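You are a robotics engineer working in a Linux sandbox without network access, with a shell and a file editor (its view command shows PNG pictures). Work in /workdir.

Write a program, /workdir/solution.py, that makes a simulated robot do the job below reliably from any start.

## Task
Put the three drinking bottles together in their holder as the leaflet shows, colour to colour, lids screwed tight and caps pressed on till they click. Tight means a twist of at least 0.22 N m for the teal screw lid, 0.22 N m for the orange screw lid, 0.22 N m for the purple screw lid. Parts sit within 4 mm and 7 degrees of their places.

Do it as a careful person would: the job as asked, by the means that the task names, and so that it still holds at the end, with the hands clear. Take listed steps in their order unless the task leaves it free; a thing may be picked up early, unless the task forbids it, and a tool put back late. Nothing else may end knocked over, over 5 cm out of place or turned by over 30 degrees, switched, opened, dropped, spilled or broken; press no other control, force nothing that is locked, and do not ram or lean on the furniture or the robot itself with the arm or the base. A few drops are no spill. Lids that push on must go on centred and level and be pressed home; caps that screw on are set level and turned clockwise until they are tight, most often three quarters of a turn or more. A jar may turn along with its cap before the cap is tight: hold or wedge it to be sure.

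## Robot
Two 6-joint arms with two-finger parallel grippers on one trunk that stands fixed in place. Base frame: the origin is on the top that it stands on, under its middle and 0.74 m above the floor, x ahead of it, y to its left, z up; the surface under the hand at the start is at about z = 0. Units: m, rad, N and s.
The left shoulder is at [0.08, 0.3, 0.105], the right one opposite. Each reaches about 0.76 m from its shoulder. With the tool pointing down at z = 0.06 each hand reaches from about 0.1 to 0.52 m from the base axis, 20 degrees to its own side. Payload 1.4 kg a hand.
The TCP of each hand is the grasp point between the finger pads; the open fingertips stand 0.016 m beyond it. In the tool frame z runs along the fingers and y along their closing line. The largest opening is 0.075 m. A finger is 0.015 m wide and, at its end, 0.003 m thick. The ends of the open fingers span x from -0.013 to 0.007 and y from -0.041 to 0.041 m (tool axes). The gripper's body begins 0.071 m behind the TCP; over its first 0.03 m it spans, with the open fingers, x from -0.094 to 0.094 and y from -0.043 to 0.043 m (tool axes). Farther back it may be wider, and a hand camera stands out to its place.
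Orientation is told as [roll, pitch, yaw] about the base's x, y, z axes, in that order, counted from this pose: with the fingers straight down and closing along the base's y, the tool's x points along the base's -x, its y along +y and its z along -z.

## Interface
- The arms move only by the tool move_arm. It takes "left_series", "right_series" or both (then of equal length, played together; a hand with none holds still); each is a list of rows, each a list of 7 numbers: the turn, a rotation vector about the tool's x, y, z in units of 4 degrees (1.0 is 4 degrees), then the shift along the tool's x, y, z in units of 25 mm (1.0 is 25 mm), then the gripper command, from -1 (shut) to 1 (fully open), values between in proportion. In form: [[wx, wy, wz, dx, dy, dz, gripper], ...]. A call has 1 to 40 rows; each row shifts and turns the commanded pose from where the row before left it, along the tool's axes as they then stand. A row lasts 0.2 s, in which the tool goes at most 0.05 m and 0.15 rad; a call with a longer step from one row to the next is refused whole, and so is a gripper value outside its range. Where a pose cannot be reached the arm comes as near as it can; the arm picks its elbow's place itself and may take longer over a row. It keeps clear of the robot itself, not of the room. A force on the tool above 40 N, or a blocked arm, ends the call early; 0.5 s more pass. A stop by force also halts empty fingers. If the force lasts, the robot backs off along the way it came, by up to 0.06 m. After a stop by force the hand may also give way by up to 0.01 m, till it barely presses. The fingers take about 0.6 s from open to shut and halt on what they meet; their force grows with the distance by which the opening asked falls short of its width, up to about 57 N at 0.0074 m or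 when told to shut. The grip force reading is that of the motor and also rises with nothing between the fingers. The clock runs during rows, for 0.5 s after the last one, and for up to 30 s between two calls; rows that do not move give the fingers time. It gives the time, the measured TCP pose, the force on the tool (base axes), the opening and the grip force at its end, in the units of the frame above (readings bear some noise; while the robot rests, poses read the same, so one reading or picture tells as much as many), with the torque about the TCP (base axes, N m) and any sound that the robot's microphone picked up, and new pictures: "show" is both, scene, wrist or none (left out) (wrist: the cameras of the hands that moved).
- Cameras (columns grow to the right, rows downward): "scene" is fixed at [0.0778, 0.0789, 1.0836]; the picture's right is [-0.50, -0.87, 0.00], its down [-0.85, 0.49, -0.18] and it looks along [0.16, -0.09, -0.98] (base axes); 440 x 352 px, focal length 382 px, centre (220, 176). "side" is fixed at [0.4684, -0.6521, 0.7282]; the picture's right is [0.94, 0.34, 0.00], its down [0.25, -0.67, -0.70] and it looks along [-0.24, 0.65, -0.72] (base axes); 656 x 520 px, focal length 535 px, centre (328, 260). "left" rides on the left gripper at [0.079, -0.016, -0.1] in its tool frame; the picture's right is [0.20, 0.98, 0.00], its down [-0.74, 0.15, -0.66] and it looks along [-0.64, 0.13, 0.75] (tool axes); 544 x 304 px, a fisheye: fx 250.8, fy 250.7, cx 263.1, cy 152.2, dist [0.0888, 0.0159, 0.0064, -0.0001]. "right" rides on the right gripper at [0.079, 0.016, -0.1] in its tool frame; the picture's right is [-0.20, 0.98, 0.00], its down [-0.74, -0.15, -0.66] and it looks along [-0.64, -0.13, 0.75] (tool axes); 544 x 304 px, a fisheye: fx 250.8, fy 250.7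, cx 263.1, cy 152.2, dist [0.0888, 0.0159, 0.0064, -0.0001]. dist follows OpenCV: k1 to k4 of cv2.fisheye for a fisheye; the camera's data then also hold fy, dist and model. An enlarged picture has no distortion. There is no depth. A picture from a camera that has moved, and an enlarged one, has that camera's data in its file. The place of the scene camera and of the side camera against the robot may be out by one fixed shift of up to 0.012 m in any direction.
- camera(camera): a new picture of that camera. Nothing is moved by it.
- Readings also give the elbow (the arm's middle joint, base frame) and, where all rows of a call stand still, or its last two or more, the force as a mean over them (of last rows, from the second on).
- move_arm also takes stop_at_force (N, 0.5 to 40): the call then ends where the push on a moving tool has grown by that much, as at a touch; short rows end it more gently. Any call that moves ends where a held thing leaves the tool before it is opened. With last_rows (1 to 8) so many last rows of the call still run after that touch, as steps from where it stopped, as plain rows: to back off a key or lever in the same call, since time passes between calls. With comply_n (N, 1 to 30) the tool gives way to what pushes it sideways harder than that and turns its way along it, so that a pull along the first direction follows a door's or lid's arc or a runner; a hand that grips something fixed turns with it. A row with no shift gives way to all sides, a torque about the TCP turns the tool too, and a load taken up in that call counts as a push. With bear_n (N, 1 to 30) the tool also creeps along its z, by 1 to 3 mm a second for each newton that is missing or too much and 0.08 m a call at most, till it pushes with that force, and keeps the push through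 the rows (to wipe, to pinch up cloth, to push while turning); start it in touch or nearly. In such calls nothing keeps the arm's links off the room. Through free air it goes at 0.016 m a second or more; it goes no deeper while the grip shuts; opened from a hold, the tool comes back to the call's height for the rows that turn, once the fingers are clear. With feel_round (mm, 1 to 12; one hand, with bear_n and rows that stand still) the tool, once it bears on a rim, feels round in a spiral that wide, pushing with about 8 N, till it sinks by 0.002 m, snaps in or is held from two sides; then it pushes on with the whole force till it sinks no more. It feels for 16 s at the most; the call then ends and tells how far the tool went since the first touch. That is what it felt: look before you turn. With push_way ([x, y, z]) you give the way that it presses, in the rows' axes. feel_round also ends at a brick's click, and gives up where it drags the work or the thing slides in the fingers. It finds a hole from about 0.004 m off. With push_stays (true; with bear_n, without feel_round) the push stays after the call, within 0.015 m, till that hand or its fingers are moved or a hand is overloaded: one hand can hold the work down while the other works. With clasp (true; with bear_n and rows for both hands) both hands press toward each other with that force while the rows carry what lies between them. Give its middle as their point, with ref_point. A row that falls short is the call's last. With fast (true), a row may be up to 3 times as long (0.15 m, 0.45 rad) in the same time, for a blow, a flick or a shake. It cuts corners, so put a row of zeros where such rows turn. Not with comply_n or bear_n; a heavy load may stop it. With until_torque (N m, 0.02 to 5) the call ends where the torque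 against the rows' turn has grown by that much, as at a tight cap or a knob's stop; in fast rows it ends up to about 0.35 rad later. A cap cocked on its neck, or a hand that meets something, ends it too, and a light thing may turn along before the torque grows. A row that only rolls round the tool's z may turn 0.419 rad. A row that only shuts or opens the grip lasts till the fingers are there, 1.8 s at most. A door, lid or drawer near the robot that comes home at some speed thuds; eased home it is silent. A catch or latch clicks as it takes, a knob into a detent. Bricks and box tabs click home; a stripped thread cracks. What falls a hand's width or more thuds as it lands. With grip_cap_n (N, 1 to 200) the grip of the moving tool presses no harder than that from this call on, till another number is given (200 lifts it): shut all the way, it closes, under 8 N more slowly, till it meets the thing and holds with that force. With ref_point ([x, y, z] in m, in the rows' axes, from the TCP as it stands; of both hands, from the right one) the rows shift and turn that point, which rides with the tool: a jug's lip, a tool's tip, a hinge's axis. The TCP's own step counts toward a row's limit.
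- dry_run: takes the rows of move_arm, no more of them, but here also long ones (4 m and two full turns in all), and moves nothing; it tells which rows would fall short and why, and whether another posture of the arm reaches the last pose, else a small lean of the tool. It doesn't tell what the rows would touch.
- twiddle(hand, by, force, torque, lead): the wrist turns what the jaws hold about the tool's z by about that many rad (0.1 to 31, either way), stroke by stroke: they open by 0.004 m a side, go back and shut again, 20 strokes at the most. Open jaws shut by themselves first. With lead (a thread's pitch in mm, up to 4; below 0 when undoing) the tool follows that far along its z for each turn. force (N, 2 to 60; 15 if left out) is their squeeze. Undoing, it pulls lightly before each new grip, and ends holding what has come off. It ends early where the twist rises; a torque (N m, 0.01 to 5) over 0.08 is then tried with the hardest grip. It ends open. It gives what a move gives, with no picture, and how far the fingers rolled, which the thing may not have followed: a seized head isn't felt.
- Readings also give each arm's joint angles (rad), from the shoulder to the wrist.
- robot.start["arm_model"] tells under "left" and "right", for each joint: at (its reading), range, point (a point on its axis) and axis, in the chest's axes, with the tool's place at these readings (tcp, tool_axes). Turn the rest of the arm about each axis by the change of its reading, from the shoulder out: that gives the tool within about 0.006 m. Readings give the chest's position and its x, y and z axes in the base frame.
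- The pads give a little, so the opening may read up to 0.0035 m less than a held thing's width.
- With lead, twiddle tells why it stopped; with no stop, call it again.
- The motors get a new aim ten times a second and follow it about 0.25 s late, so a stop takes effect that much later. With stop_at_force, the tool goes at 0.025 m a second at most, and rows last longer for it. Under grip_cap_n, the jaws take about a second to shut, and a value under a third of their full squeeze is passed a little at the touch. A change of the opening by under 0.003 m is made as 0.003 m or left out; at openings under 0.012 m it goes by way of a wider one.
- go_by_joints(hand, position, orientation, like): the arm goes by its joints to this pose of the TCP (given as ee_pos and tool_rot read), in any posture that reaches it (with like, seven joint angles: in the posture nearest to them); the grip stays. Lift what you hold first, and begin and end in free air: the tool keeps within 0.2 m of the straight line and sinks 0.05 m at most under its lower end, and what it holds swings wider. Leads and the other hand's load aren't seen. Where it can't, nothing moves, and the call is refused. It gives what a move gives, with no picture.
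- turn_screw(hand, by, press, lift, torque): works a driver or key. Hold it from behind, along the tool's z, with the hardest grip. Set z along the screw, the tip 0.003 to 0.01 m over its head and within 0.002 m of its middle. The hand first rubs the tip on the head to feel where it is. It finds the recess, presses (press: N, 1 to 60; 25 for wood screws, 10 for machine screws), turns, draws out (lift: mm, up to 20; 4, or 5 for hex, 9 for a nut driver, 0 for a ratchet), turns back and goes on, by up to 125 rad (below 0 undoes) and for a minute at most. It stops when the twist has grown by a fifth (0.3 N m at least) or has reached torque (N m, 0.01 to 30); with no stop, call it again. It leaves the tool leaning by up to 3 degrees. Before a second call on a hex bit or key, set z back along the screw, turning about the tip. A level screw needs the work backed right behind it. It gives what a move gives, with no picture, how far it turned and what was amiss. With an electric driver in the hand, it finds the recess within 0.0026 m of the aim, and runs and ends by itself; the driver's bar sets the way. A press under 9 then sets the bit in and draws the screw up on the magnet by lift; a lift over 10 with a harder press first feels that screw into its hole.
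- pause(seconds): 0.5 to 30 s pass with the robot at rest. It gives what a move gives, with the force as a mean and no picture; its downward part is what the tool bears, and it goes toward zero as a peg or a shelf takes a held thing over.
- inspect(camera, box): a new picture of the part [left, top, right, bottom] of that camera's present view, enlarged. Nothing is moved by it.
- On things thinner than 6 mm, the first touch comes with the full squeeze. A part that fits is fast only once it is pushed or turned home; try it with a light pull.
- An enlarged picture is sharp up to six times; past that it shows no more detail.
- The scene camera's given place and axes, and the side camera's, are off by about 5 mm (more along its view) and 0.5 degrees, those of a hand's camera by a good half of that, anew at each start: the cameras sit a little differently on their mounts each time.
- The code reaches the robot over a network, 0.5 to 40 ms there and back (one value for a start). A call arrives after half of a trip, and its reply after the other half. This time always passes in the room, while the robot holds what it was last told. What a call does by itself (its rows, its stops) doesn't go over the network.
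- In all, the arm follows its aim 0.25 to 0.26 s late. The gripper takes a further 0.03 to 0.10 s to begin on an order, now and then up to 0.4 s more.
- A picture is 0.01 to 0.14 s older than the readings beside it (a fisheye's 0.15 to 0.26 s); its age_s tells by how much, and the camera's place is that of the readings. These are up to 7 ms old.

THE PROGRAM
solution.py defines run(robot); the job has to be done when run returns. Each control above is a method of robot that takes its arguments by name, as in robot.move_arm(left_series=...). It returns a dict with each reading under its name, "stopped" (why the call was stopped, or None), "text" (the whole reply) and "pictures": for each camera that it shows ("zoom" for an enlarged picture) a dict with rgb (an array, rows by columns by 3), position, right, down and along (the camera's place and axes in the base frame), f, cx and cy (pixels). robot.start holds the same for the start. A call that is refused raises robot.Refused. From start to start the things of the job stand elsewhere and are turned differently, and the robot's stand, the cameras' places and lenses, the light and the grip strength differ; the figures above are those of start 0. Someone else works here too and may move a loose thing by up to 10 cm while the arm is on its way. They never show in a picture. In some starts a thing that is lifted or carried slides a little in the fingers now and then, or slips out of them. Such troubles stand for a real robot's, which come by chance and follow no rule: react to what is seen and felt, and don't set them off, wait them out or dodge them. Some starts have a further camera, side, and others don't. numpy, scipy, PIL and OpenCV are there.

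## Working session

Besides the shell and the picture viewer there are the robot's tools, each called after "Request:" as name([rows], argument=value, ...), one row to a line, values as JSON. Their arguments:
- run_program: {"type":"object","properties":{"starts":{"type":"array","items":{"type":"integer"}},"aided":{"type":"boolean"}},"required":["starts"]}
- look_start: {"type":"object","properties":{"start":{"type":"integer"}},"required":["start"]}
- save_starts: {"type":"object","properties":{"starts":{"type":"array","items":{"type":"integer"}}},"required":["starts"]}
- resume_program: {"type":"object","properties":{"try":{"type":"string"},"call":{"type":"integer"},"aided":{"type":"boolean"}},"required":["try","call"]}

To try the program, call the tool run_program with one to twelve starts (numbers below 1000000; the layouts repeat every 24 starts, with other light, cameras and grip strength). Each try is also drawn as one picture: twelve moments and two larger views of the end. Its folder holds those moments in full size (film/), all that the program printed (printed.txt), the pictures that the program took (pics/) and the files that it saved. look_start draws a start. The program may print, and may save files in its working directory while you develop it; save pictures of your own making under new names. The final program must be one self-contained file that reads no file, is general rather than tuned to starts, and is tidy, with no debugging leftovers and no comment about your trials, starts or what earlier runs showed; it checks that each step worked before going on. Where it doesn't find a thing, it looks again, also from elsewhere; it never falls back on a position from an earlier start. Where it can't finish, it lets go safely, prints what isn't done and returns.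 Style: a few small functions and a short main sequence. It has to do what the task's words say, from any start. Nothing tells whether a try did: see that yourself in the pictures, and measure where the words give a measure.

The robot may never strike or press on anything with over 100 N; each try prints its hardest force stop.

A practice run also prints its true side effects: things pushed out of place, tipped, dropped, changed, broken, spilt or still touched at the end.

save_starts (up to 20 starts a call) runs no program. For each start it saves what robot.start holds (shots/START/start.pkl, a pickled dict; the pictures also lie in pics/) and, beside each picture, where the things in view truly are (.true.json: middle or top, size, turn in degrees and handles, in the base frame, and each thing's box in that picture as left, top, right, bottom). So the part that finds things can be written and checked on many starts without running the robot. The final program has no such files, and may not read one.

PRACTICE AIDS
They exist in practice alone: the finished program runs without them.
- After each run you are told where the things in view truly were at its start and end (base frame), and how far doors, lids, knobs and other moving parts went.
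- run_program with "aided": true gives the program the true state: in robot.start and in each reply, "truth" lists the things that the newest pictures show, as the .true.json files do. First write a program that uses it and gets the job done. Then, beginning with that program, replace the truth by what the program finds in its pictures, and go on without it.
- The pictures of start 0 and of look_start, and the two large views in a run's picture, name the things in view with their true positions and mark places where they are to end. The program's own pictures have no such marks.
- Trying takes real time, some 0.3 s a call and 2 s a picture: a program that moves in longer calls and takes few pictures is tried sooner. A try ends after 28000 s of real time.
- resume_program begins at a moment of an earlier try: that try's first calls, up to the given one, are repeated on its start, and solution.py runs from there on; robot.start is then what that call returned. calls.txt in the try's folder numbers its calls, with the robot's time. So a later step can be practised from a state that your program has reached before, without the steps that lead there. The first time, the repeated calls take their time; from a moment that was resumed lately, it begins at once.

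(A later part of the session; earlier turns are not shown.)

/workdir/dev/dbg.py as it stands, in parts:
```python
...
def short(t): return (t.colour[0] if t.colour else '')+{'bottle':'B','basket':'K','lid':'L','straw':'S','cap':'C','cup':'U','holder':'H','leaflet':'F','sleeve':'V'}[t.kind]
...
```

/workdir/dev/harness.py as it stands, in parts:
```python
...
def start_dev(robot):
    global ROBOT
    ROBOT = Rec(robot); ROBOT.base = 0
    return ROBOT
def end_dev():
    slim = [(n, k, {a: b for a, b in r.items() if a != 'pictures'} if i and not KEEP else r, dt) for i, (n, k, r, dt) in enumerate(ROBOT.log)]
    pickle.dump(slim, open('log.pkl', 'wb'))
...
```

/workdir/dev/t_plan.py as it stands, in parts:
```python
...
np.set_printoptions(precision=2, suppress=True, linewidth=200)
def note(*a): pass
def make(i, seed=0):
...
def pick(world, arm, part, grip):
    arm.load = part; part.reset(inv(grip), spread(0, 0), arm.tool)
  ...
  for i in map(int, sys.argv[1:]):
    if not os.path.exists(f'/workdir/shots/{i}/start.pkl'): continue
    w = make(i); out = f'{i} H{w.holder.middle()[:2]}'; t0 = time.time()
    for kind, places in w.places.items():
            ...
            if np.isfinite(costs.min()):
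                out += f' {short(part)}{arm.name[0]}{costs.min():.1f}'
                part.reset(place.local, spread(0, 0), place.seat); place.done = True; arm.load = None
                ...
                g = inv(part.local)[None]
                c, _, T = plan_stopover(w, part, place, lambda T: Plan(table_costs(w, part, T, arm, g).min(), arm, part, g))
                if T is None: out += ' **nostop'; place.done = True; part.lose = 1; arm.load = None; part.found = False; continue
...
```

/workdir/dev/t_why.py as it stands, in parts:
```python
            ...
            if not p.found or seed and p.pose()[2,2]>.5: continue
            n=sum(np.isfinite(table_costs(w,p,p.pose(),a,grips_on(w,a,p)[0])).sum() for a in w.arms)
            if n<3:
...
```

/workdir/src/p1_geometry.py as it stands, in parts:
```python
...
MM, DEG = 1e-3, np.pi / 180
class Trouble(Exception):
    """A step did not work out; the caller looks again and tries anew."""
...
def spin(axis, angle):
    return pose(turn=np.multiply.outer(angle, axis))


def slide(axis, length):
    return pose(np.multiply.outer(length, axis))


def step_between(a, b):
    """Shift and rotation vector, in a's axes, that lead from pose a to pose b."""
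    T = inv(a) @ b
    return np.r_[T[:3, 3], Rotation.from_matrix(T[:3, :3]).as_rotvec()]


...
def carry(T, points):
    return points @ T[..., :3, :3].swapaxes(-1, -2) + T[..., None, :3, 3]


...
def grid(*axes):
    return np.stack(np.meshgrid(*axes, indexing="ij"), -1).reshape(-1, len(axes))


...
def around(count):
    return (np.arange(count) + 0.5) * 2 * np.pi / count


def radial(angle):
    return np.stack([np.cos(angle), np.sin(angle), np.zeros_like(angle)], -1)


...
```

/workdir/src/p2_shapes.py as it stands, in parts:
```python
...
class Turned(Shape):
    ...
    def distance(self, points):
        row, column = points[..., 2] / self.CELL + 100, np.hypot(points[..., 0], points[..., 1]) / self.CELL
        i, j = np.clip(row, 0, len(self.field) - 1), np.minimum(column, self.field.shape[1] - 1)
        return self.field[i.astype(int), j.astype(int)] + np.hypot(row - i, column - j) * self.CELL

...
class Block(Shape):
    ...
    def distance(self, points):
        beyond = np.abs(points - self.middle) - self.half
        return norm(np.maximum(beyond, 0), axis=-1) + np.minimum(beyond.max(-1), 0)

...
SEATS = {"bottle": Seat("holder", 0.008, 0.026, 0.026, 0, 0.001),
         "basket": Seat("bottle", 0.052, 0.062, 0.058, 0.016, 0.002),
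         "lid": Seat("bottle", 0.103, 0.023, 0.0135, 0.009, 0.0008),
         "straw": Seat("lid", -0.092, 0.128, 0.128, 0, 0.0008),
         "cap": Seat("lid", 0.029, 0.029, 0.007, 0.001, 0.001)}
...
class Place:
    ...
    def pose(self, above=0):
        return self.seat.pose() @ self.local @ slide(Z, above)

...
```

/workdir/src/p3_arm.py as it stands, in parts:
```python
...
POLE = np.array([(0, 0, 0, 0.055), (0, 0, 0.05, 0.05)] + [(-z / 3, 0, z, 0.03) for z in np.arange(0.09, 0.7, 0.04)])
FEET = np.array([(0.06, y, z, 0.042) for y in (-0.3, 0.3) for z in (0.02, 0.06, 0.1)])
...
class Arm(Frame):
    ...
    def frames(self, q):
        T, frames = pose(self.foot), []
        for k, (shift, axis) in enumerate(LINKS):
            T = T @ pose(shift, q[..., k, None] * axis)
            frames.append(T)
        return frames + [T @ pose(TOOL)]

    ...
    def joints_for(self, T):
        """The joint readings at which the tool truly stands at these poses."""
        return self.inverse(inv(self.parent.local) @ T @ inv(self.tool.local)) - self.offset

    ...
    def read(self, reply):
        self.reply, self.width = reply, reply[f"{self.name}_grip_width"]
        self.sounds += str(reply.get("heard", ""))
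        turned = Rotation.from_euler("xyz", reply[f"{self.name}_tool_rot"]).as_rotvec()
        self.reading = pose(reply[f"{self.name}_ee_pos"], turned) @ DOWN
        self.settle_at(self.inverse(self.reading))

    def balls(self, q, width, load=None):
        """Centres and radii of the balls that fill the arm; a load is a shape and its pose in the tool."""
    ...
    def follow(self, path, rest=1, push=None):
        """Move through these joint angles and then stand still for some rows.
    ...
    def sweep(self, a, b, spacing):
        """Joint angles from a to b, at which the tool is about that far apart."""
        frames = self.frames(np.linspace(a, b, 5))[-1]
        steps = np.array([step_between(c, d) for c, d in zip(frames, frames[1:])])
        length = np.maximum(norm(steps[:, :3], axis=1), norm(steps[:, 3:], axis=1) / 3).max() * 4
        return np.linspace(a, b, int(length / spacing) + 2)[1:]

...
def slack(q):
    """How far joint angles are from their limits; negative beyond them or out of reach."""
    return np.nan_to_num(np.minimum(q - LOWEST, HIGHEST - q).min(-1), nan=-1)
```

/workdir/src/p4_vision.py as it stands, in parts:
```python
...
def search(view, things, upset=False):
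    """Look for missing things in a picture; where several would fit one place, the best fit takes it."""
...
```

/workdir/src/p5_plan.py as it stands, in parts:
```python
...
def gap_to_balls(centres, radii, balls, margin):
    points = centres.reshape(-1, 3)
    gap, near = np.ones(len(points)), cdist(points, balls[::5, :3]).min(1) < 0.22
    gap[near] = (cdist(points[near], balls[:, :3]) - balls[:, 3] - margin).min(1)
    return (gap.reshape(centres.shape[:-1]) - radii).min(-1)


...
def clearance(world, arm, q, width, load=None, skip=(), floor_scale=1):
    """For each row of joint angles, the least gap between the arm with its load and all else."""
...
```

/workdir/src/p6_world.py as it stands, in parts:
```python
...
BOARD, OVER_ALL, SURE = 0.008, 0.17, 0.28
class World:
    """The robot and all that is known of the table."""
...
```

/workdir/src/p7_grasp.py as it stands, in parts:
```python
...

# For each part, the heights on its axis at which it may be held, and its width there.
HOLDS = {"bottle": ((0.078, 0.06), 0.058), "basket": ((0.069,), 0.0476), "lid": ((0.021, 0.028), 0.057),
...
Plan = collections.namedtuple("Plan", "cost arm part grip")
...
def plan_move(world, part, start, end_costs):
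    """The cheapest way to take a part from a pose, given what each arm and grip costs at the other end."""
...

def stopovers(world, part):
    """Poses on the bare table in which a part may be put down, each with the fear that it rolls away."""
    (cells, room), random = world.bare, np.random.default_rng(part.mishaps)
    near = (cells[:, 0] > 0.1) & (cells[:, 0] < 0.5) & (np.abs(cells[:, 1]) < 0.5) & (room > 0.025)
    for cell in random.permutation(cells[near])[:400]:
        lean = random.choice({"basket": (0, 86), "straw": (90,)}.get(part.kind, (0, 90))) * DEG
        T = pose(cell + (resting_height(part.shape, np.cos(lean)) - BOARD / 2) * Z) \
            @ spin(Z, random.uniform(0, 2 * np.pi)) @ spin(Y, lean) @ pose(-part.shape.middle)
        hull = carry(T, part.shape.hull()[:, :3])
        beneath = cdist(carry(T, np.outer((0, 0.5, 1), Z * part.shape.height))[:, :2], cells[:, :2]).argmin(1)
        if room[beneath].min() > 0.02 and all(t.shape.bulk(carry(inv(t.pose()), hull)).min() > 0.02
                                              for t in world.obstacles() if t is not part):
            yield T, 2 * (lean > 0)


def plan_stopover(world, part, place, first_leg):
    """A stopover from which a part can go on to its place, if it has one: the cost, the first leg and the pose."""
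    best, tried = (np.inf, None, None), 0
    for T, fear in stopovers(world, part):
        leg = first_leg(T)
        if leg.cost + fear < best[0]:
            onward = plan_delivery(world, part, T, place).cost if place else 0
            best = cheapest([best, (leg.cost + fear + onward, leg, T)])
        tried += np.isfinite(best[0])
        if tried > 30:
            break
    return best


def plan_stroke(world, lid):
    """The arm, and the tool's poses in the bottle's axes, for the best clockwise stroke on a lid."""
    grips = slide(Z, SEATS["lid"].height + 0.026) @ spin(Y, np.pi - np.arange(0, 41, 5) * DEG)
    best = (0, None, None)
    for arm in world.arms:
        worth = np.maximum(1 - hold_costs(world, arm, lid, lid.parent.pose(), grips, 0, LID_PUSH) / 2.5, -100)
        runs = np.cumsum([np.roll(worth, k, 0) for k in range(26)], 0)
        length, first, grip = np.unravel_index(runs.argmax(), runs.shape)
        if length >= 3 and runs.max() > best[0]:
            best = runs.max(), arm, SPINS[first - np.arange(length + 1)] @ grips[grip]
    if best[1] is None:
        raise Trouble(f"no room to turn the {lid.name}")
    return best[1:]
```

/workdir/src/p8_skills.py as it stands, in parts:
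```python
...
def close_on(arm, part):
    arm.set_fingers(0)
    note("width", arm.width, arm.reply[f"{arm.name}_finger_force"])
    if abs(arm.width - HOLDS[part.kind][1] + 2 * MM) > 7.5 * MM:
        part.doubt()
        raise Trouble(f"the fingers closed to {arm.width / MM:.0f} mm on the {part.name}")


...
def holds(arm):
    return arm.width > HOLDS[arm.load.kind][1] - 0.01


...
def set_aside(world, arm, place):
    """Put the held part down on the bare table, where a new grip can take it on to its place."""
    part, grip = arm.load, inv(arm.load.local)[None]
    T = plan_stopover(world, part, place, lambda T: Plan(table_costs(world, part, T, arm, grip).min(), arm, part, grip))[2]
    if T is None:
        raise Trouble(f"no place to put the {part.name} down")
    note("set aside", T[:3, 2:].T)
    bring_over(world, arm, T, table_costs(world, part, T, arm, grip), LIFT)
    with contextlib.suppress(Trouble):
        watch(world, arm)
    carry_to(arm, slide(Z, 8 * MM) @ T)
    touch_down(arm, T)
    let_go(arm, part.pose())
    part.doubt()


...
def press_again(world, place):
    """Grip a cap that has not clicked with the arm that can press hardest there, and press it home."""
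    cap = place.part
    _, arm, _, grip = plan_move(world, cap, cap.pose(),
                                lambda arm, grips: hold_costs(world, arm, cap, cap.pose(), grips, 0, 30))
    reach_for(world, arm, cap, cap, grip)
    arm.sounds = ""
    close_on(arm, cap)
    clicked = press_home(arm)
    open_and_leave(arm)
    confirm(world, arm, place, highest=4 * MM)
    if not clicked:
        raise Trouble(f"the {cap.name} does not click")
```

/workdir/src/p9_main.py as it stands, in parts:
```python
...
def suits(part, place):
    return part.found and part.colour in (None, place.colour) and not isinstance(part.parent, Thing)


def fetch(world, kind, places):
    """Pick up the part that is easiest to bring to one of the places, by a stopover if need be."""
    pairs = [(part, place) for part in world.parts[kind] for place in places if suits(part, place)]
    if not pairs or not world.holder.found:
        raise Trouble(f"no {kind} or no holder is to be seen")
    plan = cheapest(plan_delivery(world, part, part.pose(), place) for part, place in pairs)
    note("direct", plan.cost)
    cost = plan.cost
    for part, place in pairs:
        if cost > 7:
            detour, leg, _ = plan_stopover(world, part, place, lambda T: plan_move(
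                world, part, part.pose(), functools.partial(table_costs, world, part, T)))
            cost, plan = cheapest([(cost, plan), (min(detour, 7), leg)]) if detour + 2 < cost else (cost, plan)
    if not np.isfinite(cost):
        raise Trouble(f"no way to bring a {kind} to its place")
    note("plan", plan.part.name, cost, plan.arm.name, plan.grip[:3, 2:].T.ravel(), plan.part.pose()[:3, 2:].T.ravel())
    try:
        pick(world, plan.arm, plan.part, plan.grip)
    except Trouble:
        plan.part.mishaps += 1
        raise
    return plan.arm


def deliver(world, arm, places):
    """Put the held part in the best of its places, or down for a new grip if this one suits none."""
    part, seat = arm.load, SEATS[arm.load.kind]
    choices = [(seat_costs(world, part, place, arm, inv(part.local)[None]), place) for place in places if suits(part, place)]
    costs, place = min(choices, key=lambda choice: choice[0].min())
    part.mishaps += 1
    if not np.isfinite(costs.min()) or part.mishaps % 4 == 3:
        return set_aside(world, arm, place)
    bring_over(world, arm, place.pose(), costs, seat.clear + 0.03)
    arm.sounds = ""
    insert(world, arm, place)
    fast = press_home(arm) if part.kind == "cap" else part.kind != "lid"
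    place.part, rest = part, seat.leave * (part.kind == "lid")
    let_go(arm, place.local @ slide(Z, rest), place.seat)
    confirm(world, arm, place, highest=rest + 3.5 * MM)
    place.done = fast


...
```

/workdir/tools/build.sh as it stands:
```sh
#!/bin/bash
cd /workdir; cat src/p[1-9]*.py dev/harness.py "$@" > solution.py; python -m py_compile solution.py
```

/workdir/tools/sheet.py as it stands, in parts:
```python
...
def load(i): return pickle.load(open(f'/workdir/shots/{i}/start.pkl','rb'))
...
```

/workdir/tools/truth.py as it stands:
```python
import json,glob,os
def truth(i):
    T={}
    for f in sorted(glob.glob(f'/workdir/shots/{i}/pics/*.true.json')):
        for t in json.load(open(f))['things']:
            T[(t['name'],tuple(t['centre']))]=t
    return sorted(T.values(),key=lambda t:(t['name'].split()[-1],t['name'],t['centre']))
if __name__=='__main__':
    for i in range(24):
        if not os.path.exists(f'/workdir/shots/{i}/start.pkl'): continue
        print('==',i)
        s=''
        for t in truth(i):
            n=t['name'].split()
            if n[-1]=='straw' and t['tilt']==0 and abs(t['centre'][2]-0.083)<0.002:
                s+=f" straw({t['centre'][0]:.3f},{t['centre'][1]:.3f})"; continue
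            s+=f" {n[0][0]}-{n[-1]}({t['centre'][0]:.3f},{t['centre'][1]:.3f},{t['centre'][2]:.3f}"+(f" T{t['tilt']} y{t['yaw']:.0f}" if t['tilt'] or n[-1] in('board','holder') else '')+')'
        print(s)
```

```bash
cd /workdir && cat > tools/ed.py <<'E'
def sub(f,a,b):
    f='/workdir/'+f
    s=open(f).read(); assert s.count(a)==1,(f,a,s.count(a)); open(f,'w').write(s.replace(a,b))
def between(f,a,b,new):
    """replace from the start of a up to (not including) b"""
    f='/workdir/'+f
    s=open(f).read(); assert s.count(a)==1,(f,a,s.count(a)); i=s.index(a); j=s.index(b,i+1) if b else len(s)
    open(f,'w').write(s[:i]+new+s[j:])
E
PYTHONPATH=tools python - <<'E'
from ed import *
between('src/p7_grasp.py','# For each part, the heights','def stopovers','''# For each part, the heights on its axis at which it may be held, best first, and its least and most width there.
Hold = collections.namedtuple("Hold", "heights least most")
HOLDS = {"bottle": Hold((0.078, 0.06, 0.04, 0.018, 0.107), 0.047, 0.058), "basket": Hold((0.069, 0.04), 0.0406, 0.0476),
         "lid": Hold((0.021, 0.028), 0.057, 0.057), "straw": Hold((0.145,), 0.014, 0.014),
         "cap": Hold((0.023, 0.029), 0.039, 0.039)}
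SPINS = spin(Z, around(48))
STAND_OFF, LIFT = 0.06, 0.06
CAP_PUSH, LID_PUSH = 16, 34


def opening_for(part):
    return HOLDS[part.kind].most + 0.014


def grips_on(arm, part):
    """Poses of the tool in the part's axes, with the fingers across it, and how much each is disliked."""
    heights = np.array(HOLDS[part.kind].heights)
    rank, tilt, back = grid(range(len(heights)), np.arange(-150, 151, 10) * DEG, (0, 7 * MM)).T
    grips = slide(Z, heights[rank.astype(int)]) @ spin(Y, np.pi - tilt) @ slide(Z, -back)
    hand = arm.links[-1][1]
    free = (part.shape.distance(carry(grips, hand[:, :3])) - hand[:, 3]).min(1) > 8 * MM
    return grips[free], (((tilt - 30 * DEG) / (60 * DEG)) ** 2 / 2 + 0.3 * rank ** 1.5 + 0.6 * (back > 0))[free]


def hold_costs(world, arm, part, T, grips, rise, force=0):
    """For each spin of the part at pose T and each grip, the cost of holding it there and above; inf if that fails."""
    tool = (T @ SPINS)[:, None] @ grips
    q = arm.joints_for(np.array([tool, tool @ slide(Z, -STAND_OFF), slide(Z, rise / 2) @ tool, slide(Z, rise) @ tool]))
    room, costs = slack(q).min(0), np.full(tool.shape[:2], np.inf)
    able = (room > 0.03) & (tool[..., 2, 3] - np.abs(tool[..., 2, 1]) * opening_for(part) / 2 > BOARD)
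    if able.any():
        gap = clearance(world, arm, q[:, able], opening_for(part), skip=[part], floor_scale=4).min(0)
        cramped = 4 * np.maximum(0, 1 - gap / 0.015) ** 2 + np.maximum(0, 3 - gap / MM)
        bent = np.abs(q[0, able, 4:]) @ [0.25, 0.1] + np.maximum(0, 1 - room[able] / 0.15) ** 2
        give = arm.give(q[0, able], force)
        costs[able] = np.where((gap > -2 * MM) & (give < 1), cramped + bent + give ** 2, np.inf)
    return costs


def seat_costs(world, part, place, arm, grips):
    seat = SEATS[part.kind]
    return hold_costs(world, arm, part, place.pose(seat.leave), grips, seat.clear + 0.03 - seat.leave,
                      CAP_PUSH * (part.kind == "cap"))


def table_costs(world, part, T, arm, grips):
    return hold_costs(world, arm, part, T, grips, LIFT)


Take = collections.namedtuple("Take", "cost arm grip")


def cheapest(choices, default=(np.inf, None, None)):
    return min(choices, key=lambda choice: choice[0], default=default)


def ways_to_take(world, part, T):
    """For each arm that can take a part from a pose, the costs and the grips; mishaps shuffle them."""
    ways = []
    for arm in world.arms:
        grips, dislike = grips_on(arm, part)
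        costs = table_costs(world, part, T, arm, grips)
        costs += dislike + min(part.mishaps, 3) * world.random.random(costs.shape[1:])
        able = np.isfinite(costs.min(0))
        if able.any():
            ways.append(Take(costs.min(0)[able], arm, (SPINS[costs.argmin(0)] @ grips)[able]))
    return ways


def best_take(ways, end_costs):
    """The cheapest of these ways, given what an arm's grips cost at the other end."""
    totals = [way.cost + end_costs(way.arm, way.grip).min(0) for way in ways]
    return Take(*cheapest((total.min(), way.arm, way.grip[total.argmin()]) for way, total in zip(ways, totals)))


''')
between('src/p7_grasp.py','def plan_stopover','def plan_stroke','''def plan_stopover(world, part, ways, place):
    """A stopover from which a part can go on to its place, if it has one: the cost, the first take and the pose."""
    best, tried = (np.inf, None, None), 0
    for T, fear in stopovers(world, part):
        take = best_take(ways, functools.partial(table_costs, world, part, T))
        cost = take.cost + fear
        if place and cost + 1 < best[0]:
            cost += best_take(ways_to_take(world, part, T), functools.partial(seat_costs, world, part, place)).cost
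            best = cheapest([best, (cost, take, T)])
        elif not place:
            best = cheapest([best, (cost, take, T)])
        tried += 1 + 4 * np.isfinite(best[0])
        if tried > 150:
            break
    return best


''')
sub('src/p8_skills.py','if abs(arm.width - HOLDS[part.kind][1] + 2 * MM) > 7.5 * MM:','if not HOLDS[part.kind].least - 8 * MM < arm.width < HOLDS[part.kind].most + 5 * MM:')
sub('src/p8_skills.py','return arm.width > HOLDS[arm.load.kind][1] - 0.01','return arm.width > HOLDS[arm.load.kind].least - 9 * MM')
sub('src/p8_skills.py','T = plan_stopover(world, part, place, lambda T: Plan(table_costs(world, part, T, arm, grip).min(), arm, part, grip))[2]','T = plan_stopover(world, part, [Take(0, arm, grip)], place)[2]')
sub('src/p8_skills.py','''    _, arm, _, grip = plan_move(world, cap, cap.pose(),
                                lambda arm, grips: hold_costs(world, arm, cap, cap.pose(), grips, 0, 30))
''','''    _, arm, grip = best_take(ways_to_take(world, cap, cap.pose()),
                             lambda arm, grips: hold_costs(world, arm, cap, cap.pose(), grips, 0, 22))
    if arm is None:
        raise Trouble(f"no room to press the {cap.name}")
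''')
between('src/p9_main.py','def fetch','def deliver','''def plan_fetch(world, kind, places):
    """The part that is easiest to bring to one of the places, by a stopover if need be, and how to take it."""
    ways = {part: ways_to_take(world, part, part.pose()) for part in world.parts[kind]
            if any(suits(part, place) for place in places)}
    pairs = [(part, place) for part in ways for place in places if ways[part] and suits(part, place)]
    takes = [best_take(ways[part], functools.partial(seat_costs, world, part, place)) for part, place in pairs]
    best = cheapest((take.cost, take, part) for take, (part, _) in zip(takes, pairs))
    for part, place in pairs:
        if best[0] > min(way.cost.min() for way in ways[part]) + 6:
            cost, take, _ = plan_stopover(world, part, ways[part], place)
            best = cheapest([best, (cost + 1, take, part)])
    if not np.isfinite(best[0]):
        raise Trouble(f"no {kind} is to be seen and reached")
    note("plan", best[2].name, best[0], best[1].arm.name, best[1].grip[:3, 2:].T.ravel(), best[2].pose()[:3, 2:].T.ravel())
    return best[1:]


def fetch(world, kind, places):
    take, part = plan_fetch(world, kind, places)
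    try:
        pick(world, take.arm, part, take.grip)
    except Trouble:
        part.mishaps += 1
        raise
    return take.arm


''')
sub('dev/t_plan.py',"c, _, T = plan_stopover(w, part, place, lambda T: Plan(table_costs(w, part, T, arm, g).min(), arm, part, g))","c, _, T = plan_stopover(w, part, [Take(0, arm, g)], place)")
sub('dev/t_plan.py',"w = make(i); out","w = make(i % 24, i // 24); out")
sub('dev/t_plan.py',"if not os.path.exists(f'/workdir/shots/{i}/start.pkl'): continue\n    w = make(i %","if i % 24 == 22: continue\n    w = make(i %")
sub('dev/t_plan.py',"def note(*a): pass","LAST = [0]\ndef note(*a): LAST[0] = a")
sub('dev/t_plan.py',"out += f' {short(part)}{arm.name[0]}{costs.min():.1f}'","out += f' {short(part)}{arm.name[0]}{LAST[0][2]:.1f}'")
sub('dev/t_why.py',"grips_on(w,a,p)","grips_on(a,p)")
E
export OMP_NUM_THREADS=1 OPENBLAS_NUM_THREADS=1; cd dev; (timeout 560 python t_plan.py 1 2 4 7 10 11 25 26 > /tmp/a.txt 2>&1 & timeout 560 python t_plan.py 13 15 16 19 21 37 45 >/tmp/b.txt 2>&1; wait); cat /tmp/a.txt /tmp/b.txt
```

```text
1 H[0.34 0.16] pBl0.0 oBl0.0 (tBl via [ 0.16 -0.08] z0 15.4) (tBr via [ 0.13 -0.13] z1 0.7) tBl0.2 Kl0.1 Kr0.1 Kl0.4 tLl0.1[l17] pLr0.1[l16] oLl0.4[l17] Sr0.8 Sr0.9 Sl0.9 oCl0.6 pCl0.6 tCl0.9 57s
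2 H[0.34 0.06] tBl0.0 pBl0.0 oBr9.4 Kr0.1 Kl0.1 Kl0.2 pLr0.2[r15] tLr0.2[l16] (oLr via [ 0.17 -0.15] z1 0.4) oLl0.3[l16] Sl0.9 Sr0.9 Sr0.9 oCl0.6 pCr0.6 tCl1.6 33s
4 H[0.34 0.11] pBl0.0 oBl0.0 (tBl via [ 0.13 -0.03] z0 6.9) tBr4.9 Kl0.3 Kl0.4 Kl11.1 oLr0.2[l17] tLr0.2[l16] pLr2.2[l12] Sr0.9 Sl0.9 Sl0.9 pCl0.6 tCl0.8 oCl0.8 36s
7 H[0.29 0.21] pBl0.0 tBl0.0 oBl4.4 Kl0.1 Kl0.1 Kl8.4 pLr0.1[l16] oLr0.7[l16] (tLr via [0.15 0.08] z1 0.3) tLl0.3[l15] Sr0.9 Sr0.9 Sr1.1 pCl0.5 oCl0.5 tCl0.7 38s
10 H[0.34 0.16] pBl0.1 oBl1.4 tBl4.2 Kl0.1 Kl0.2 Kl0.3 tLl0.2[l17] pLl0.1[l16] oLl0.2[l17] Sr0.7 Sr0.9 Sr0.9 oCl0.6 pCl0.6 tCl0.9 31s
11 H[0.34 0.11] tBl0.0 oBl0.0 pBl5.1 Kl0.1 Kl0.2 Kr0.3 pLr0.1[l12] oLr0.1[l17] tLl0.1[l16] Sr0.8 Sr0.9 Sr0.9 pCl0.6 tCl0.8 oCl1.1 32s
25 H[0.34 0.16] pBl0.0 oBl0.0 tBl4.1 Kl0.1 Kr0.1 Kl0.4 tLl0.1[l17] pLr0.1[l16] oLr0.3[l17] Sr0.7 Sr0.9 Sr0.9 oCl0.6 tCl0.6 pCl0.6 30s
26 H[0.34 0.06] tBl0.0 pBl0.0 oBl11.9 Kl0.1 Kr0.1 Kl0.2 pLr0.1[r15] tLr0.2[l16] oLr3.2[l16] Sl0.9 Sr0.9 Sl0.9 oCl0.6 pCr0.6 tCr1.6 33s
13 H[0.34 0.11] tBl0.0 oBl0.0 (pBl via [0.12 0.12] z0 5.3) pBl3.0 Kr0.1 Kl0.3 Kr0.3 oLr0.2[l17] pLl0.2[l12] tLr0.2[l16] Sr0.8 Sl0.9 Sl0.9 tCl0.5 pCl0.6 oCl0.9 42s
15 H[ 0.34 -0.09] oBl0.0 tBl0.0 pBl0.1 Kr0.2 Kl0.2 (Kl via [0.2  0.14] z0 3.2) Kl1.0 tLr0.1[r12] oLr0.2[r17] pLr0.1[r16] Sr0.9 Sr0.9 Sr0.9 oCr0.7 pCr0.8 **cap no cap is to be seen and reached 29s
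16 H[0.34 0.21] tBl0.0 oBl0.1 (pBl via [0.23 0.2 ] z0 3.6) pBl1.3 Kl0.2 Kl0.4 (Kl via [0.44 0.31] z0 10.1) Kl4.1 pLr0.1[l16] oLr0.2[l16] tLl0.3[l16] Sr0.8 Sr0.8 Sr0.9 tCl0.5 pCl0.6 oCl0.9 38s
19 H[0.29 0.11] oBl0.0 tBl0.1 (pBl via [0.1 0.1] z0 3.2) pBr1.2 Kl0.2 Kl0.5 Kl1.9 pLl0.2[l17] oLr0.2[l16] tLl0.5[l16] Sr0.9 Sr0.9 Sr1.1 tCl0.5 pCl0.6 oCr3.1 36s
21 H[ 0.34 -0.09] tBl0.0 pBl0.0 oBl2.2 Kr0.1 Kl0.1 Kl0.3 pLr0.3[r16] oLr0.1[r17] tLr0.3[r12] Sr0.9 Sr0.9 Sr0.9 pCr0.5 tCr0.7 oCr0.7 25s
37 H[0.34 0.11] tBl0.0 oBl0.0 pBl1.1 Kr0.1 Kr0.3 Kl0.3 oLr0.2[l17] pLl0.2[l12] tLr0.2[l16] Sr0.8 Sl0.9 Sl0.9 tCl0.5 pCl0.7 oCl0.9 30s
45 H[ 0.34 -0.09] tBl0.0 pBl0.0 (oBl via [0.14 0.02] z0 3.4) oBr1.4 Kr0.1 Kl0.1 Kl0.3 pLr0.3[r16] oLr0.1[r17] tLr0.3[r12] Sr0.9 Sr0.9 Sr0.9 pCr0.5 tCr0.7 oCr0.7 43s
```

```bash
cd /workdir/dev && export OMP_NUM_THREADS=1 OPENBLAS_NUM_THREADS=1; cat > t_why2.py <<'E'
from t_plan import *
w=make(15); p=w.parts['cap'][0]
for o in w.parts['cap'][1:]+w.parts['lid']: o.found=False
for arm in w.arms:
    grips,_=grips_on(arm,p)
    tool=(p.pose()@SPINS)[:,None]@grips
    q = arm.joints_for(np.array([tool, tool @ slide(Z, -STAND_OFF), slide(Z, LIFT / 2) @ tool, slide(Z, LIFT) @ tool]))
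    room=slack(q).min(0); able=room>0.0
    print(arm.name,able.sum(),(slack(q[0])>0).sum())
    if not able.any(): continue
    Q=q[:,able]; centres,radii=arm.balls(Q,opening_for(p))
    other, hand, sizes = w.other(arm), centres[..., 10:, :], radii[10:]
    folded = norm(hand[..., None, :] - centres[..., None, :3, :], axis=-1) - sizes[:, None] - radii[:3]
    wrist_out = ((arm.frames(Q)[5][..., :3, 3] - arm.foot) * radial(Q[..., 0])).sum(-1)
    G=dict(pole=gap_to_balls(centres, radii, POLE, 0.028 + 0.08 * POLE[:, 2]),other=gap_to_balls(centres, radii, np.c_[other.balls(other.q, other.width)][::2], 0.025),feet=gap_to_balls(hand, sizes, FEET, 0.031), folded=folded.min((-2, -1)) - 0.012, out=wrist_out - 0.025,floor=(centres[...,5:,2]-radii[5:]).min(-1)-.008)
    m=np.min(list(G.values()),0).min(0); idx=np.argwhere(able)
    for k in np.argsort(-m)[:5]:
        s,g=idx[k]; print(tool[s,g,:3,2],tool[s,g,:3,0],Q[0,k],{n:(v[:,k]*1000).round().astype(int).tolist() for n,v in G.items() if v[:,k].min()<0.012})
E
python t_why2.py; cat t_self2.py | head -50; ls ../runs/019*/; head -c 1500 ../runs/019*/printed.txt
```

```text
left 272 404
[-0.53 -0.68 -0.5 ] [ 0.31  0.39 -0.87] [-1.26  1.01  0.96  0.4   0.8   0.63] {'other': [-2, 31, -8, -3], 'feet': [-15, 22, -15, -14], 'floor': [-17, 13, 13, 43]}
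[-0.44 -0.75 -0.5 ] [ 0.25  0.43 -0.87] [-1.28  0.92  1.14  0.21  0.69  0.49] {'other': [-7, 21, -12, -8], 'feet': [-18, 16, -16, -16], 'floor': [-17, 13, 13, 43]}
[-0.53 -0.68 -0.5 ] [ 0.31  0.39 -0.87] [-1.27  1.03  0.94  0.4   0.79  0.62] {'other': [-4, 26, -11, -7], 'feet': [-18, 17, -18, -17], 'floor': [-21, 9, 9, 39]}
[-0.44 -0.75 -0.5 ] [ 0.25  0.43 -0.87] [-1.29  0.94  1.12  0.21  0.68  0.49] {'other': [-7, 17, -15, -10], 'feet': [-22, 11, -18, -18], 'floor': [-21, 9, 9, 39]}
[-0.34 -0.8  -0.5 ] [ 0.2   0.46 -0.87] [-1.3   0.86  1.27  0.07  0.57  0.38] {'other': [-10, 12, -16, -12], 'feet': [-23, 9, -19, -17], 'floor': [-17, 13, 13, 43]}
right 1193 2112
[-0.1   0.14 -0.98] [-0.59  0.79  0.17] [-0.53 -0.36  2.52  1.14 -0.07  0.38] {'feet': [-6, 5, -6, -5], 'folded': [3, 15, 6, 15], 'floor': [12, 71, 42, 72]}
[-0.1   0.14 -0.98] [-0.59  0.79  0.17] [-0.53 -0.35  2.54  1.11 -0.07  0.38] {'feet': [-6, 5, -5, -4], 'folded': [3, 15, 4, 15], 'floor': [6, 65, 36, 66]}
[-0.35  0.36 -0.87] [-0.61  0.62  0.5 ] [-0.55  0.06  2.37  1.22 -0.12  0.21] {'feet': [-4, 26, -4, -3], 'folded': [-6, 10, 0, 3], 'floor': [11, 63, 41, 71]}
[-0.12  0.12 -0.98] [-0.69  0.7   0.17] [-0.48 -0.34  2.51  1.14 -0.05  0.31] {'feet': [-4, 9, -2, -1], 'folded': [-6, 8, -3, 7], 'floor': [12, 71, 42, 72]}
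[-0.1   0.14 -0.98] [-0.59  0.79  0.17] [-0.53 -0.34  2.56  1.08 -0.07  0.39] {'feet': [-6, 3, -5, -6], 'folded': [5, 12, 3, 13], 'floor': [-1, 58, 29, 59]}
import pickle, re, collections, glob, time
exec(''.join(open(f).read() for f in sorted(glob.glob('/workdir/src/p[1-8]*.py'))))
np.set_printoptions(precision=3, suppress=True, linewidth=200)
class R: start = pickle.load(open(glob.glob('/workdir/shots/5/start.pkl')[0], 'rb'))
world = World(R); world.floor = -1; world.walls = np.array([5, 5])
for a in world.arms: a.q = PARKED
print([len(b) for _, b in a.links], len(FINGER), clearance(world, a, PARKED[None], WIDE))
L = pickle.load(open('/workdir/runs/019_start5/dry.pkl', 'rb'))
bad = []; ok = []
t = time.time()
for name, path, oq, rep in L:
    arm = world.arms[name == 'right']
    m = re.search(r'\(row (\d+): ([^;]*); short by ([\d.]+) m and ([\d.]+)', rep['text'])
    if m:
        k = int(m.group(1)); g = clearance(world, arm, path[:k + 1], WIDE).min()
        bad.append((g, m.group(2), path[k]))
    else: ok.append(clearance(world, arm, path, WIDE).min())
print(time.time() - t)
print(np.percentile([b[0] for b in bad], [0, 10, 50, 90, 97, 100]), np.percentile(ok, [0, 10, 25, 50]))
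for b in sorted(bad, key=lambda b: -b[0])[:14]: print(b)
calls.txt
dry.pkl
film
film.png
notes.txt
ov
pics
printed.txt
solution.py
```

```bash
cd /workdir && cat dev/x9.py; python - <<'E'
import pickle
L=pickle.load(open('/workdir/runs/019_start5/dry.pkl','rb'))
for x in L[:6]: print(x[3])
E
```

```text
def bring(world, part, seat, local):
    goal = seat.pose() @ local
    costs = functools.partial(seat_costs, world, part, goal)
    t0 = time.time()
    cost, arm, grip, turn = plan_move(world, part, part.pose(), costs)
    note('plan', part.name, cost, arm.name, grip[:3, 2:].T.ravel(), time.time() - t0)
    pick(world, arm, part, turn @ grip)
    bring_over(world, arm, goal, costs(arm, inv(part.local)[None]), SEATS[part.kind].clear + .03)
    insert(world, arm, seat, local)
    return arm
def run(robot):
    global CAP_PUSH
    CAP_PUSH = 20
    robot = start_dev(robot)
    try:
        world, = restore('/workdir/runs/018_start5/ck_straw.pkl')
        lid = world.parts['lid'][0]
        part = world.parts['cap'][0]; local = slide(Z, .029)
        arm = bring(world, part, lid, local)
        checkpoint(world, 'cap', arm, part)
        for f in (5, 9, 13, 17, 21, 25):
            arm.press(f); watch(world, arm, lid); note(f, misfit(part, lid.pose() @ local), truth_of('teal dust', 'teal screw'))
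        let_go(arm, local, lid); world.look_at(arm, [part, lid]); note(part.local[:3, 2:].T)
    finally:
        end_dev()
{'stopped': None, 'text': "left hand would fall short: row 23, 24, 25, 26, 27, 28, 29, 30, 31, 32, 33, 34, 35, 36, 37, 38, 39, 40 (row 23: the arm would meet the robot's body; short by 0.014 m and 0.052 rad; no clear posture reaches the last pose from here)", 'left hand would fall short': "row 23, 24, 25, 26, 27, 28, 29, 30, 31, 32, 33, 34, 35, 36, 37, 38, 39, 40 (row 23: the arm would meet the robot's body; short by 0.014 m and 0.052 rad; no clear posture reaches the last pose from here)"}
{'stopped': None, 'text': 'every row is in reach', 'every row is in reach': ''}
{'stopped': None, 'text': "left hand would fall short: row 34, 35, 36, 37, 38, 39, 40 (row 34: the arm would meet the robot's body; short by 0.005 m and 0.035 rad; no clear posture reaches the last pose from here; it does with the tool turned by [0.14, 0.209, -0.052] rad about the base axes)", 'left hand would fall short': "row 34, 35, 36, 37, 38, 39, 40 (row 34: the arm would meet the robot's body; short by 0.005 m and 0.035 rad; no clear posture reaches the last pose from here; it does with the tool turned by [0.14, 0.209, -0.052] rad about the base axes)"}
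{'stopped': None, 'text': 'every row is in reach', 'every row is in reach': ''}
{'stopped': None, 'text': 'every row is in reach', 'every row is in reach': ''}
{'stopped': None, 'text': "right hand would fall short: row 40 (row 40: the arm would meet the robot's body; short by 0.016 m and 0.035 rad; no clear posture reaches the last pose from here; it does with the tool turned by [-0.367, 0.262, 0.262] rad about the base axes)", 'right hand would fall short': "row 40 (row 40: the arm would meet the robot's body; short by 0.016 m and 0.035 rad; no clear posture reaches the last pose from here; it does with the tool turned by [-0.367, 0.262, 0.262] rad about the base axes)"}
```

```bash
cd /workdir && cat > dev/x11.py <<'E'
def run(robot):
    robot = start_dev(robot)
    try:
        world = World(robot)
        arm = world.arms[1]
        up = np.array([0, -0.2, 1.6, 1.3, 0, 0])
        arm.follow(np.vstack([arm.sweep(arm.q, arm.q - 0.6 * np.eye(6)[1], .04), arm.sweep(arm.q - 0.6 * np.eye(6)[1], up, .04)]))
        p = world.parts['cap'][0]; rng = np.random.default_rng(0); out = []
        world.floor = -1; world.walls = np.array([5, 5])
        grips, _ = grips_on(arm, p)
        for c in [(0.147, -0.319)] * 3 + [(0.14, -0.24), (0.06, -0.2), (0.16, -0.3), (0.003, -0.178), (0.1, -0.39)]:
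            tool = ((pose([*c, 0]) @ SPINS)[:, None] @ grips).reshape(-1, 4, 4)
            q = arm.joints_for(np.array([tool, tool @ slide(Z, -0.06)]))
            ok = (slack(q).min(0) > 0) & (tool[:, 2, 2] < -0.7)
            q = q[:, ok]
            g = clearance(world, arm, q, 0.053).min(0)
            cand = np.flatnonzero((g > -0.03) & (g < 0.008))
            for k in sorted(cand, key=lambda k: -g[k] - 0.012 * rng.random())[:28]:
                path = np.vstack([arm.sweep(arm.q, q[1, k], .04), arm.sweep(q[1, k], q[0, k], .01)])
                poses = [arm.aim] + [arm.frames(x)[-1] for x in path]
                rows = [step_between(a, b) for a, b in zip(poses, poses[1:])]
                if len(rows) > 40: continue
                r = robot.dry_run(right_series=[[*map(float, row[3:] / (4 * DEG)), *map(float, row[:3] / 0.025), 2 * 53 / 75 - 1] for row in rows])
                out.append((c, path, g[k], r['text']))
        pickle.dump(out, open('dry.pkl', 'wb'))
    finally:
        end_dev()
E
tools/build.sh dev/x11.py
```

```text
(no output)
```

Request:
run_program(starts=[15], aided=true)

```text
start 15: the program ran to its end; ended at 6 s after 225 calls; force stops 0; side effects: none; picture: runs/022_start15/film.png
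truly, at the start (base frame, m): teal drinking bottle middle [0.48, 0.113, 0.065], turned -79.0 degrees; white fruit basket middle [0.294, 0.371, 0.037], turned 97.0 degrees; white straw middle [0.464, -0.289, 0.083], turned -86.0 degrees; orange drinking bottle middle [0.39, 0.102, 0.065], turned 172.0 degrees; white fruit basket middle [0.162, 0.184, 0.037], turned 111.0 degrees; white straw middle [0.469, -0.365, 0.083], turned -86.0 degrees; purple drinking bottle middle [0.452, 0.303, 0.065], turned -2.0 degrees; white fruit basket middle [0.582, 0.215, 0.021], turned -90.0 degrees; white straw middle [0.474, -0.441, 0.083], turned -86.0 degrees; teal screw lid middle [0.388, -0.446, 0.026], turned -86.0 degrees; teal dust cap middle [0.147, -0.319, 0.018], turned 171.0 degrees; orange screw lid middle [0.377, -0.295, 0.026], turned -86.0 degrees; orange dust cap middle [0.29, -0.306, 0.026], turned 153.0 degrees; purple screw lid middle [0.359, -0.378, 0.026], turned 99.0 degrees; purple dust cap middle [0.233, -0.394, 0.024], turned -3.0 degrees; grey bottle board middle [0.373, 0.21, 0.025], turned -88.0 degrees
truly, at the end (base frame, m): teal drinking bottle middle [0.48, 0.113, 0.065], turned -79.0 degrees; white fruit basket middle [0.294, 0.371, 0.037], turned 97.0 degrees; white straw middle [0.464, -0.289, 0.083], turned -86.0 degrees; orange drinking bottle middle [0.39, 0.102, 0.065], turned 172.0 degrees; white fruit basket middle [0.162, 0.184, 0.037], turned 111.0 degrees; white straw middle [0.469, -0.365, 0.083], turned -86.0 degrees; purple drinking bottle middle [0.452, 0.303, 0.065], turned -2.0 degrees; white fruit basket middle [0.582, 0.215, 0.021], turned -90.0 degrees; white straw middle [0.474, -0.441, 0.083], turned -86.0 degrees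; teal screw lid middle [0.388, -0.446, 0.026], turned -86.0 degrees; teal dust cap middle [0.147, -0.319, 0.018], turned 171.0 degrees; orange screw lid middle [0.377, -0.295, 0.026], turned -86.0 degrees; orange dust cap middle [0.29, -0.306, 0.026], turned 153.0 degrees; purple screw lid middle [0.359, -0.378, 0.026], turned 99.0 degrees; purple dust cap middle [0.233, -0.394, 0.024], turned -3.0 degrees; grey bottle board middle [0.373, 0.21, 0.025], turned -88.0 degrees
```

```bash
cd /workdir/dev && cat > t_self3.py <<'E'
from t_plan import *
import re
w=make(15); arm=w.arms[1]
L=pickle.load(open('/workdir/runs/022_start15/dry.pkl','rb'))
def comps(Q,width=.053):
    centres,radii=arm.balls(Q,width)
    hand, sizes = centres[..., 10:, :], radii[10:]
    folded = norm(hand[..., None, :] - centres[..., None, :3, :], axis=-1) - sizes[:, None] - radii[:3]
    wrist_out = ((arm.frames(Q)[5][..., :3, 3] - arm.foot) * radial(Q[..., 0])).sum(-1)
    f=cdist(hand.reshape(-1,3),FEET[:,:3]).min(1).reshape(hand.shape[:2])-sizes-.042-.031
    return dict(pole=gap_to_balls(centres, radii, POLE, 0.028 + 0.08 * POLE[:, 2]),feet=f.min(-1), folded=folded.min((-2, -1)) - 0.012, out=wrist_out - 0.025),f.argmin(-1)
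last=None
for c,path,g,text in L:
    if c!=last: print(c); last=c; n=0
    m=re.search(r'\(row (\d+): ([^;]*); short by ([\d.]+) m and ([\d.]+)', text)
    k=int(m.group(1)) if m else len(path)
    G,b=comps(path[:k]); n+=1
    if n<(40 if c==(0.147,-0.319) else 10): print('  ','OK ' if not m else f'BAD {k}/{len(path)} {m.group(2)[-16:]} {m.group(3)}',{n:round(v.min()*1000) for n,v in G.items() if v.min()<.02},b[G['feet'].argmin()])
E
python t_self3.py
```

```text
(0.147, -0.319)
   OK  {'feet': -6, 'folded': -2} 27
   OK  {'feet': -5, 'folded': -5} 70
   OK  {'feet': -6, 'folded': -4} 70
   OK  {'feet': -5, 'folded': -2} 27
   OK  {'feet': -7, 'folded': 7} 70
   OK  {'feet': -9, 'folded': 1} 70
   OK  {'feet': -8, 'folded': 2} 70
   OK  {'feet': -9, 'folded': -2} 27
   OK  {'feet': -8, 'folded': 7} 74
   OK  {'feet': -10, 'folded': 3} 70
   OK  {'feet': -7, 'folded': -5} 70
   OK  {'feet': -9, 'folded': 1} 70
   OK  {'feet': -8, 'folded': 7} 70
   OK  {'feet': -4, 'folded': -2} 70
   OK  {'feet': -7, 'folded': -6} 70
   BAD 14/18 the robot's body 0.006 {'feet': -3, 'folded': 19} 70
   OK  {'feet': -11, 'folded': 3} 27
   OK  {'feet': -6, 'folded': 0} 70
   BAD 14/18 the robot's body 0.005 {'feet': -4, 'folded': 16} 82
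   OK  {'feet': -6, 'folded': -4} 70
   OK  {'feet': -7, 'folded': -5} 70
   OK  {'feet': -2, 'folded': -12} 70
   OK  {'feet': -12, 'folded': 7} 70
   OK  {'feet': -11, 'folded': 9} 70
   OK  {'feet': -12, 'folded': 10} 70
   OK  {'feet': -13, 'folded': 1} 70
   OK  {'feet': -2, 'folded': -12} 70
   BAD 9/16 the robot's body 0.011 {'feet': -9, 'folded': 19} 92
   OK  {'feet': -4, 'folded': -2} 70
   OK  {'feet': -7, 'folded': -5} 70
   OK  {'feet': -6, 'folded': -4} 70
   OK  {'feet': -9, 'folded': -5} 70
   OK  {'feet': -8, 'folded': 3} 27
   OK  {'feet': -3, 'folded': -4} 70
   OK  {'feet': 1, 'folded': -7} 70
   OK  {'feet': -10, 'folded': 2} 70
   OK  {'feet': -4, 'folded': -10} 70
   OK  {'feet': -8, 'folded': 7} 70
   OK  {'feet': -12, 'folded': -11} 27
(0.14, -0.24)
   OK  {'feet': 6, 'folded': 7} 70
   OK  {'feet': 3, 'folded': 7} 70
   OK  {'feet': 5, 'folded': 9} 70
   OK  {'feet': 3, 'folded': 10} 70
   OK  {'feet': 2, 'folded': 18} 70
   OK  {'feet': 6, 'folded': 1} 70
   OK  {'feet': 1, 'folded': 10} 27
   OK  {'feet': 0, 'folded': 15} 19
   OK  {'feet': 0, 'folded': 5} 70
(0.06, -0.2)
   BAD 15/19 the robot's body 0.008 {'folded': 17} 70
   BAD 12/17 the robot's body 0.004 {'feet': 13, 'folded': 15} 70
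   BAD 17/21 the robot's body 0.003 {'folded': 14} 70
   BAD 15/19 the robot's body 0.009 {'feet': 20, 'folded': 20} 70
   BAD 13/17 the robot's body 0.008 {'feet': 12} 70
   BAD 15/20 the robot's body 0.007 {'folded': 17} 70
   BAD 12/17 the robot's body 0.008 {'feet': 12} 70
   BAD 13/18 the robot's body 0.005 {'feet': 20, 'folded': 11} 70
   BAD 12/17 the robot's body 0.005 {'feet': 12, 'folded': 15} 70
(0.16, -0.3)
   OK  {'feet': 4, 'folded': 7} 70
   OK  {'feet': 4, 'folded': 10} 70
   OK  {'feet': 4, 'folded': 7} 70
   OK  {'feet': 3, 'folded': 10} 70
   OK  {'feet': 2, 'folded': 7} 70
   OK  {'feet': 4, 'folded': -1} 70
   OK  {'feet': 3, 'folded': 7} 70
   OK  {'feet': -1, 'folded': 15} 70
   OK  {'feet': 6, 'folded': 2} 70
(0.003, -0.178)
   BAD 31/36 the robot's body 0.007 {'feet': 11} 65
   BAD 17/22 the robot's body 0.003 {'pole': 2, 'feet': 10} 103
   BAD 31/36 the robot's body 0.004 {'pole': 5, 'feet': 15} 65
   BAD 28/33 the robot's body 0.004 {'feet': 8} 65
   BAD 14/19 the robot's body 0.005 {} 99
   BAD 13/19 the robot's body 0.006 {'feet': 10} 103
   BAD 33/38 the robot's body 0.005 {'pole': 5, 'feet': 17} 65
   OK  {'pole': -21, 'feet': 17} 65
   BAD 30/35 the robot's body 0.007 {'feet': 8} 65
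(0.1, -0.39)
   BAD 20/25 the robot's body 0.006 {'folded': 17} 70
   BAD 20/26 the robot's body 0.007 {} 70
   BAD 18/24 the robot's body 0.009 {'folded': 13} 70
   BAD 18/24 the robot's body 0.004 {'feet': 20, 'folded': 13} 70
   BAD 19/25 the robot's body 0.003 {'folded': 18} 70
   BAD 19/24 the robot's body 0.003 {'feet': 10, 'folded': 16} 70
   BAD 19/25 the robot's body 0.003 {'folded': 18} 70
   BAD 20/24 the robot's body 0.007 {'feet': 9, 'folded': 15} 70
   BAD 19/25 the robot's body 0.008 {'folded': 16} 70
```

```bash
cd /workdir/dev && cat > t_self4.py <<'E'
from t_plan import *
import re
from scipy.optimize import differential_evolution
w=make(15); arm=w.arms[1]
L=[('right',p,.053,t) for c,p,g,t in pickle.load(open('/workdir/runs/022_start15/dry.pkl','rb'))]
L+=[(n,p,.075,r['text']) for n,p,_,r in pickle.load(open('/workdir/runs/019_start5/dry.pkl','rb'))]
ok,bad=[],[]
for name,path,width,text in L:
    arm=w.arms[name=='right']
    m=re.search(r'\(row (\d+): ([^;]*); short by ([\d.]+) m and ([\d.]+)', text)
    k=int(m.group(1)) if m else len(path)+1
    for j,q in enumerate(path[:k]):
        c,r=arm.balls(q,width); hand,sizes=c[10:],r[10:]
        d=np.abs(hand-arm.foot*[1,1,0]); d[:,0]=(hand-arm.foot)[:,0]
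        if (norm(d[:,:2],axis=1)-sizes).min()>.16 or (d[:,2]-sizes).min()>.2: continue
        if j<k-1:
            if j>=min(k,len(path))-3: ok.append((d,sizes))
        else:
            folded = (norm(hand[:, None, :] - c[None, :3, :], axis=-1) - sizes[:, None] - r[:3]).min()-.012
            pole=gap_to_balls(c[None], r, POLE, 0.028 + 0.08 * POLE[:, 2])[0]
            if 'body' in m.group(2) and pole>0.004: bad.append((d,sizes,float(m.group(3)),folded))
print(len(ok),len(bad))
def box(d,h): 
    b=np.abs(d)-h; return norm(np.maximum(b,0),axis=-1)+np.minimum(b.max(-1),0)
def gap(d,s,p):
    return (np.minimum(box(d,p[:3]),np.maximum(np.hypot(d[...,0]-p[5],d[...,1])-p[3],d[...,2]-p[4]))-s).min(-1)-p[6]
OD=np.array([o[0] for o in ok]);BD=np.array([b[0] for b in bad]);S=ok[0][1];short_=np.array([b[2] for b in bad])
def loss(p):
    go,gb=gap(OD,S,p),gap(BD,S,p)
    return np.minimum(np.maximum(-go,0),.01).sum()+3*np.minimum(np.maximum(gb+.001,0),.01).sum()
r=differential_evolution(loss,[(.02,.06),(.05,.13),(0,.04),(.02,.06),(.03,.16),(-.02,.02),(0,.04)],seed=0,maxiter=40,popsize=10)
np.set_printoptions(precision=4)
print(r.x,r.fun); print(np.percentile(gap(OD,S,r.x),[0,1,5,10,25])*1000,np.percentile(gap(BD,S,r.x),[0,25,50,75,90,100])*1000)
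for p in ([.036,.1,.02,.035,.1,0,.02],[.036,.1,.01,.036,.1,0,.025]):
    p=np.array(p);print(np.percentile(gap(OD,S,p),[0,1,5,10,25])*1000,np.percentile(gap(BD,S,p),[0,25,50,75,90,100])*1000)
E
export OMP_NUM_THREADS=1 OPENBLAS_NUM_THREADS=1; time python t_self4.py
```

```text
1323 282
[ 0.0258  0.0938  0.0391  0.0442  0.0998 -0.0006  0.0239] 3.691818053227144
[-19.0209  -8.9662  -4.0696  -1.8498   2.5093] [-21.8362  -6.0456  -0.9993  15.5117  34.1251  50.3494]
[-10.2695  -1.       2.2546   4.7734  11.3699] [-7.3031  8.8697 13.7332 24.7078 42.1571 60.5972]
[-16.2695  -5.9378  -1.3536   1.5998   8.2347] [-11.7935   4.5892  14.1975  22.3148  37.8876  54.5972]
real	0m58.283s
user	0m50.620s
sys	0m6.420s
```

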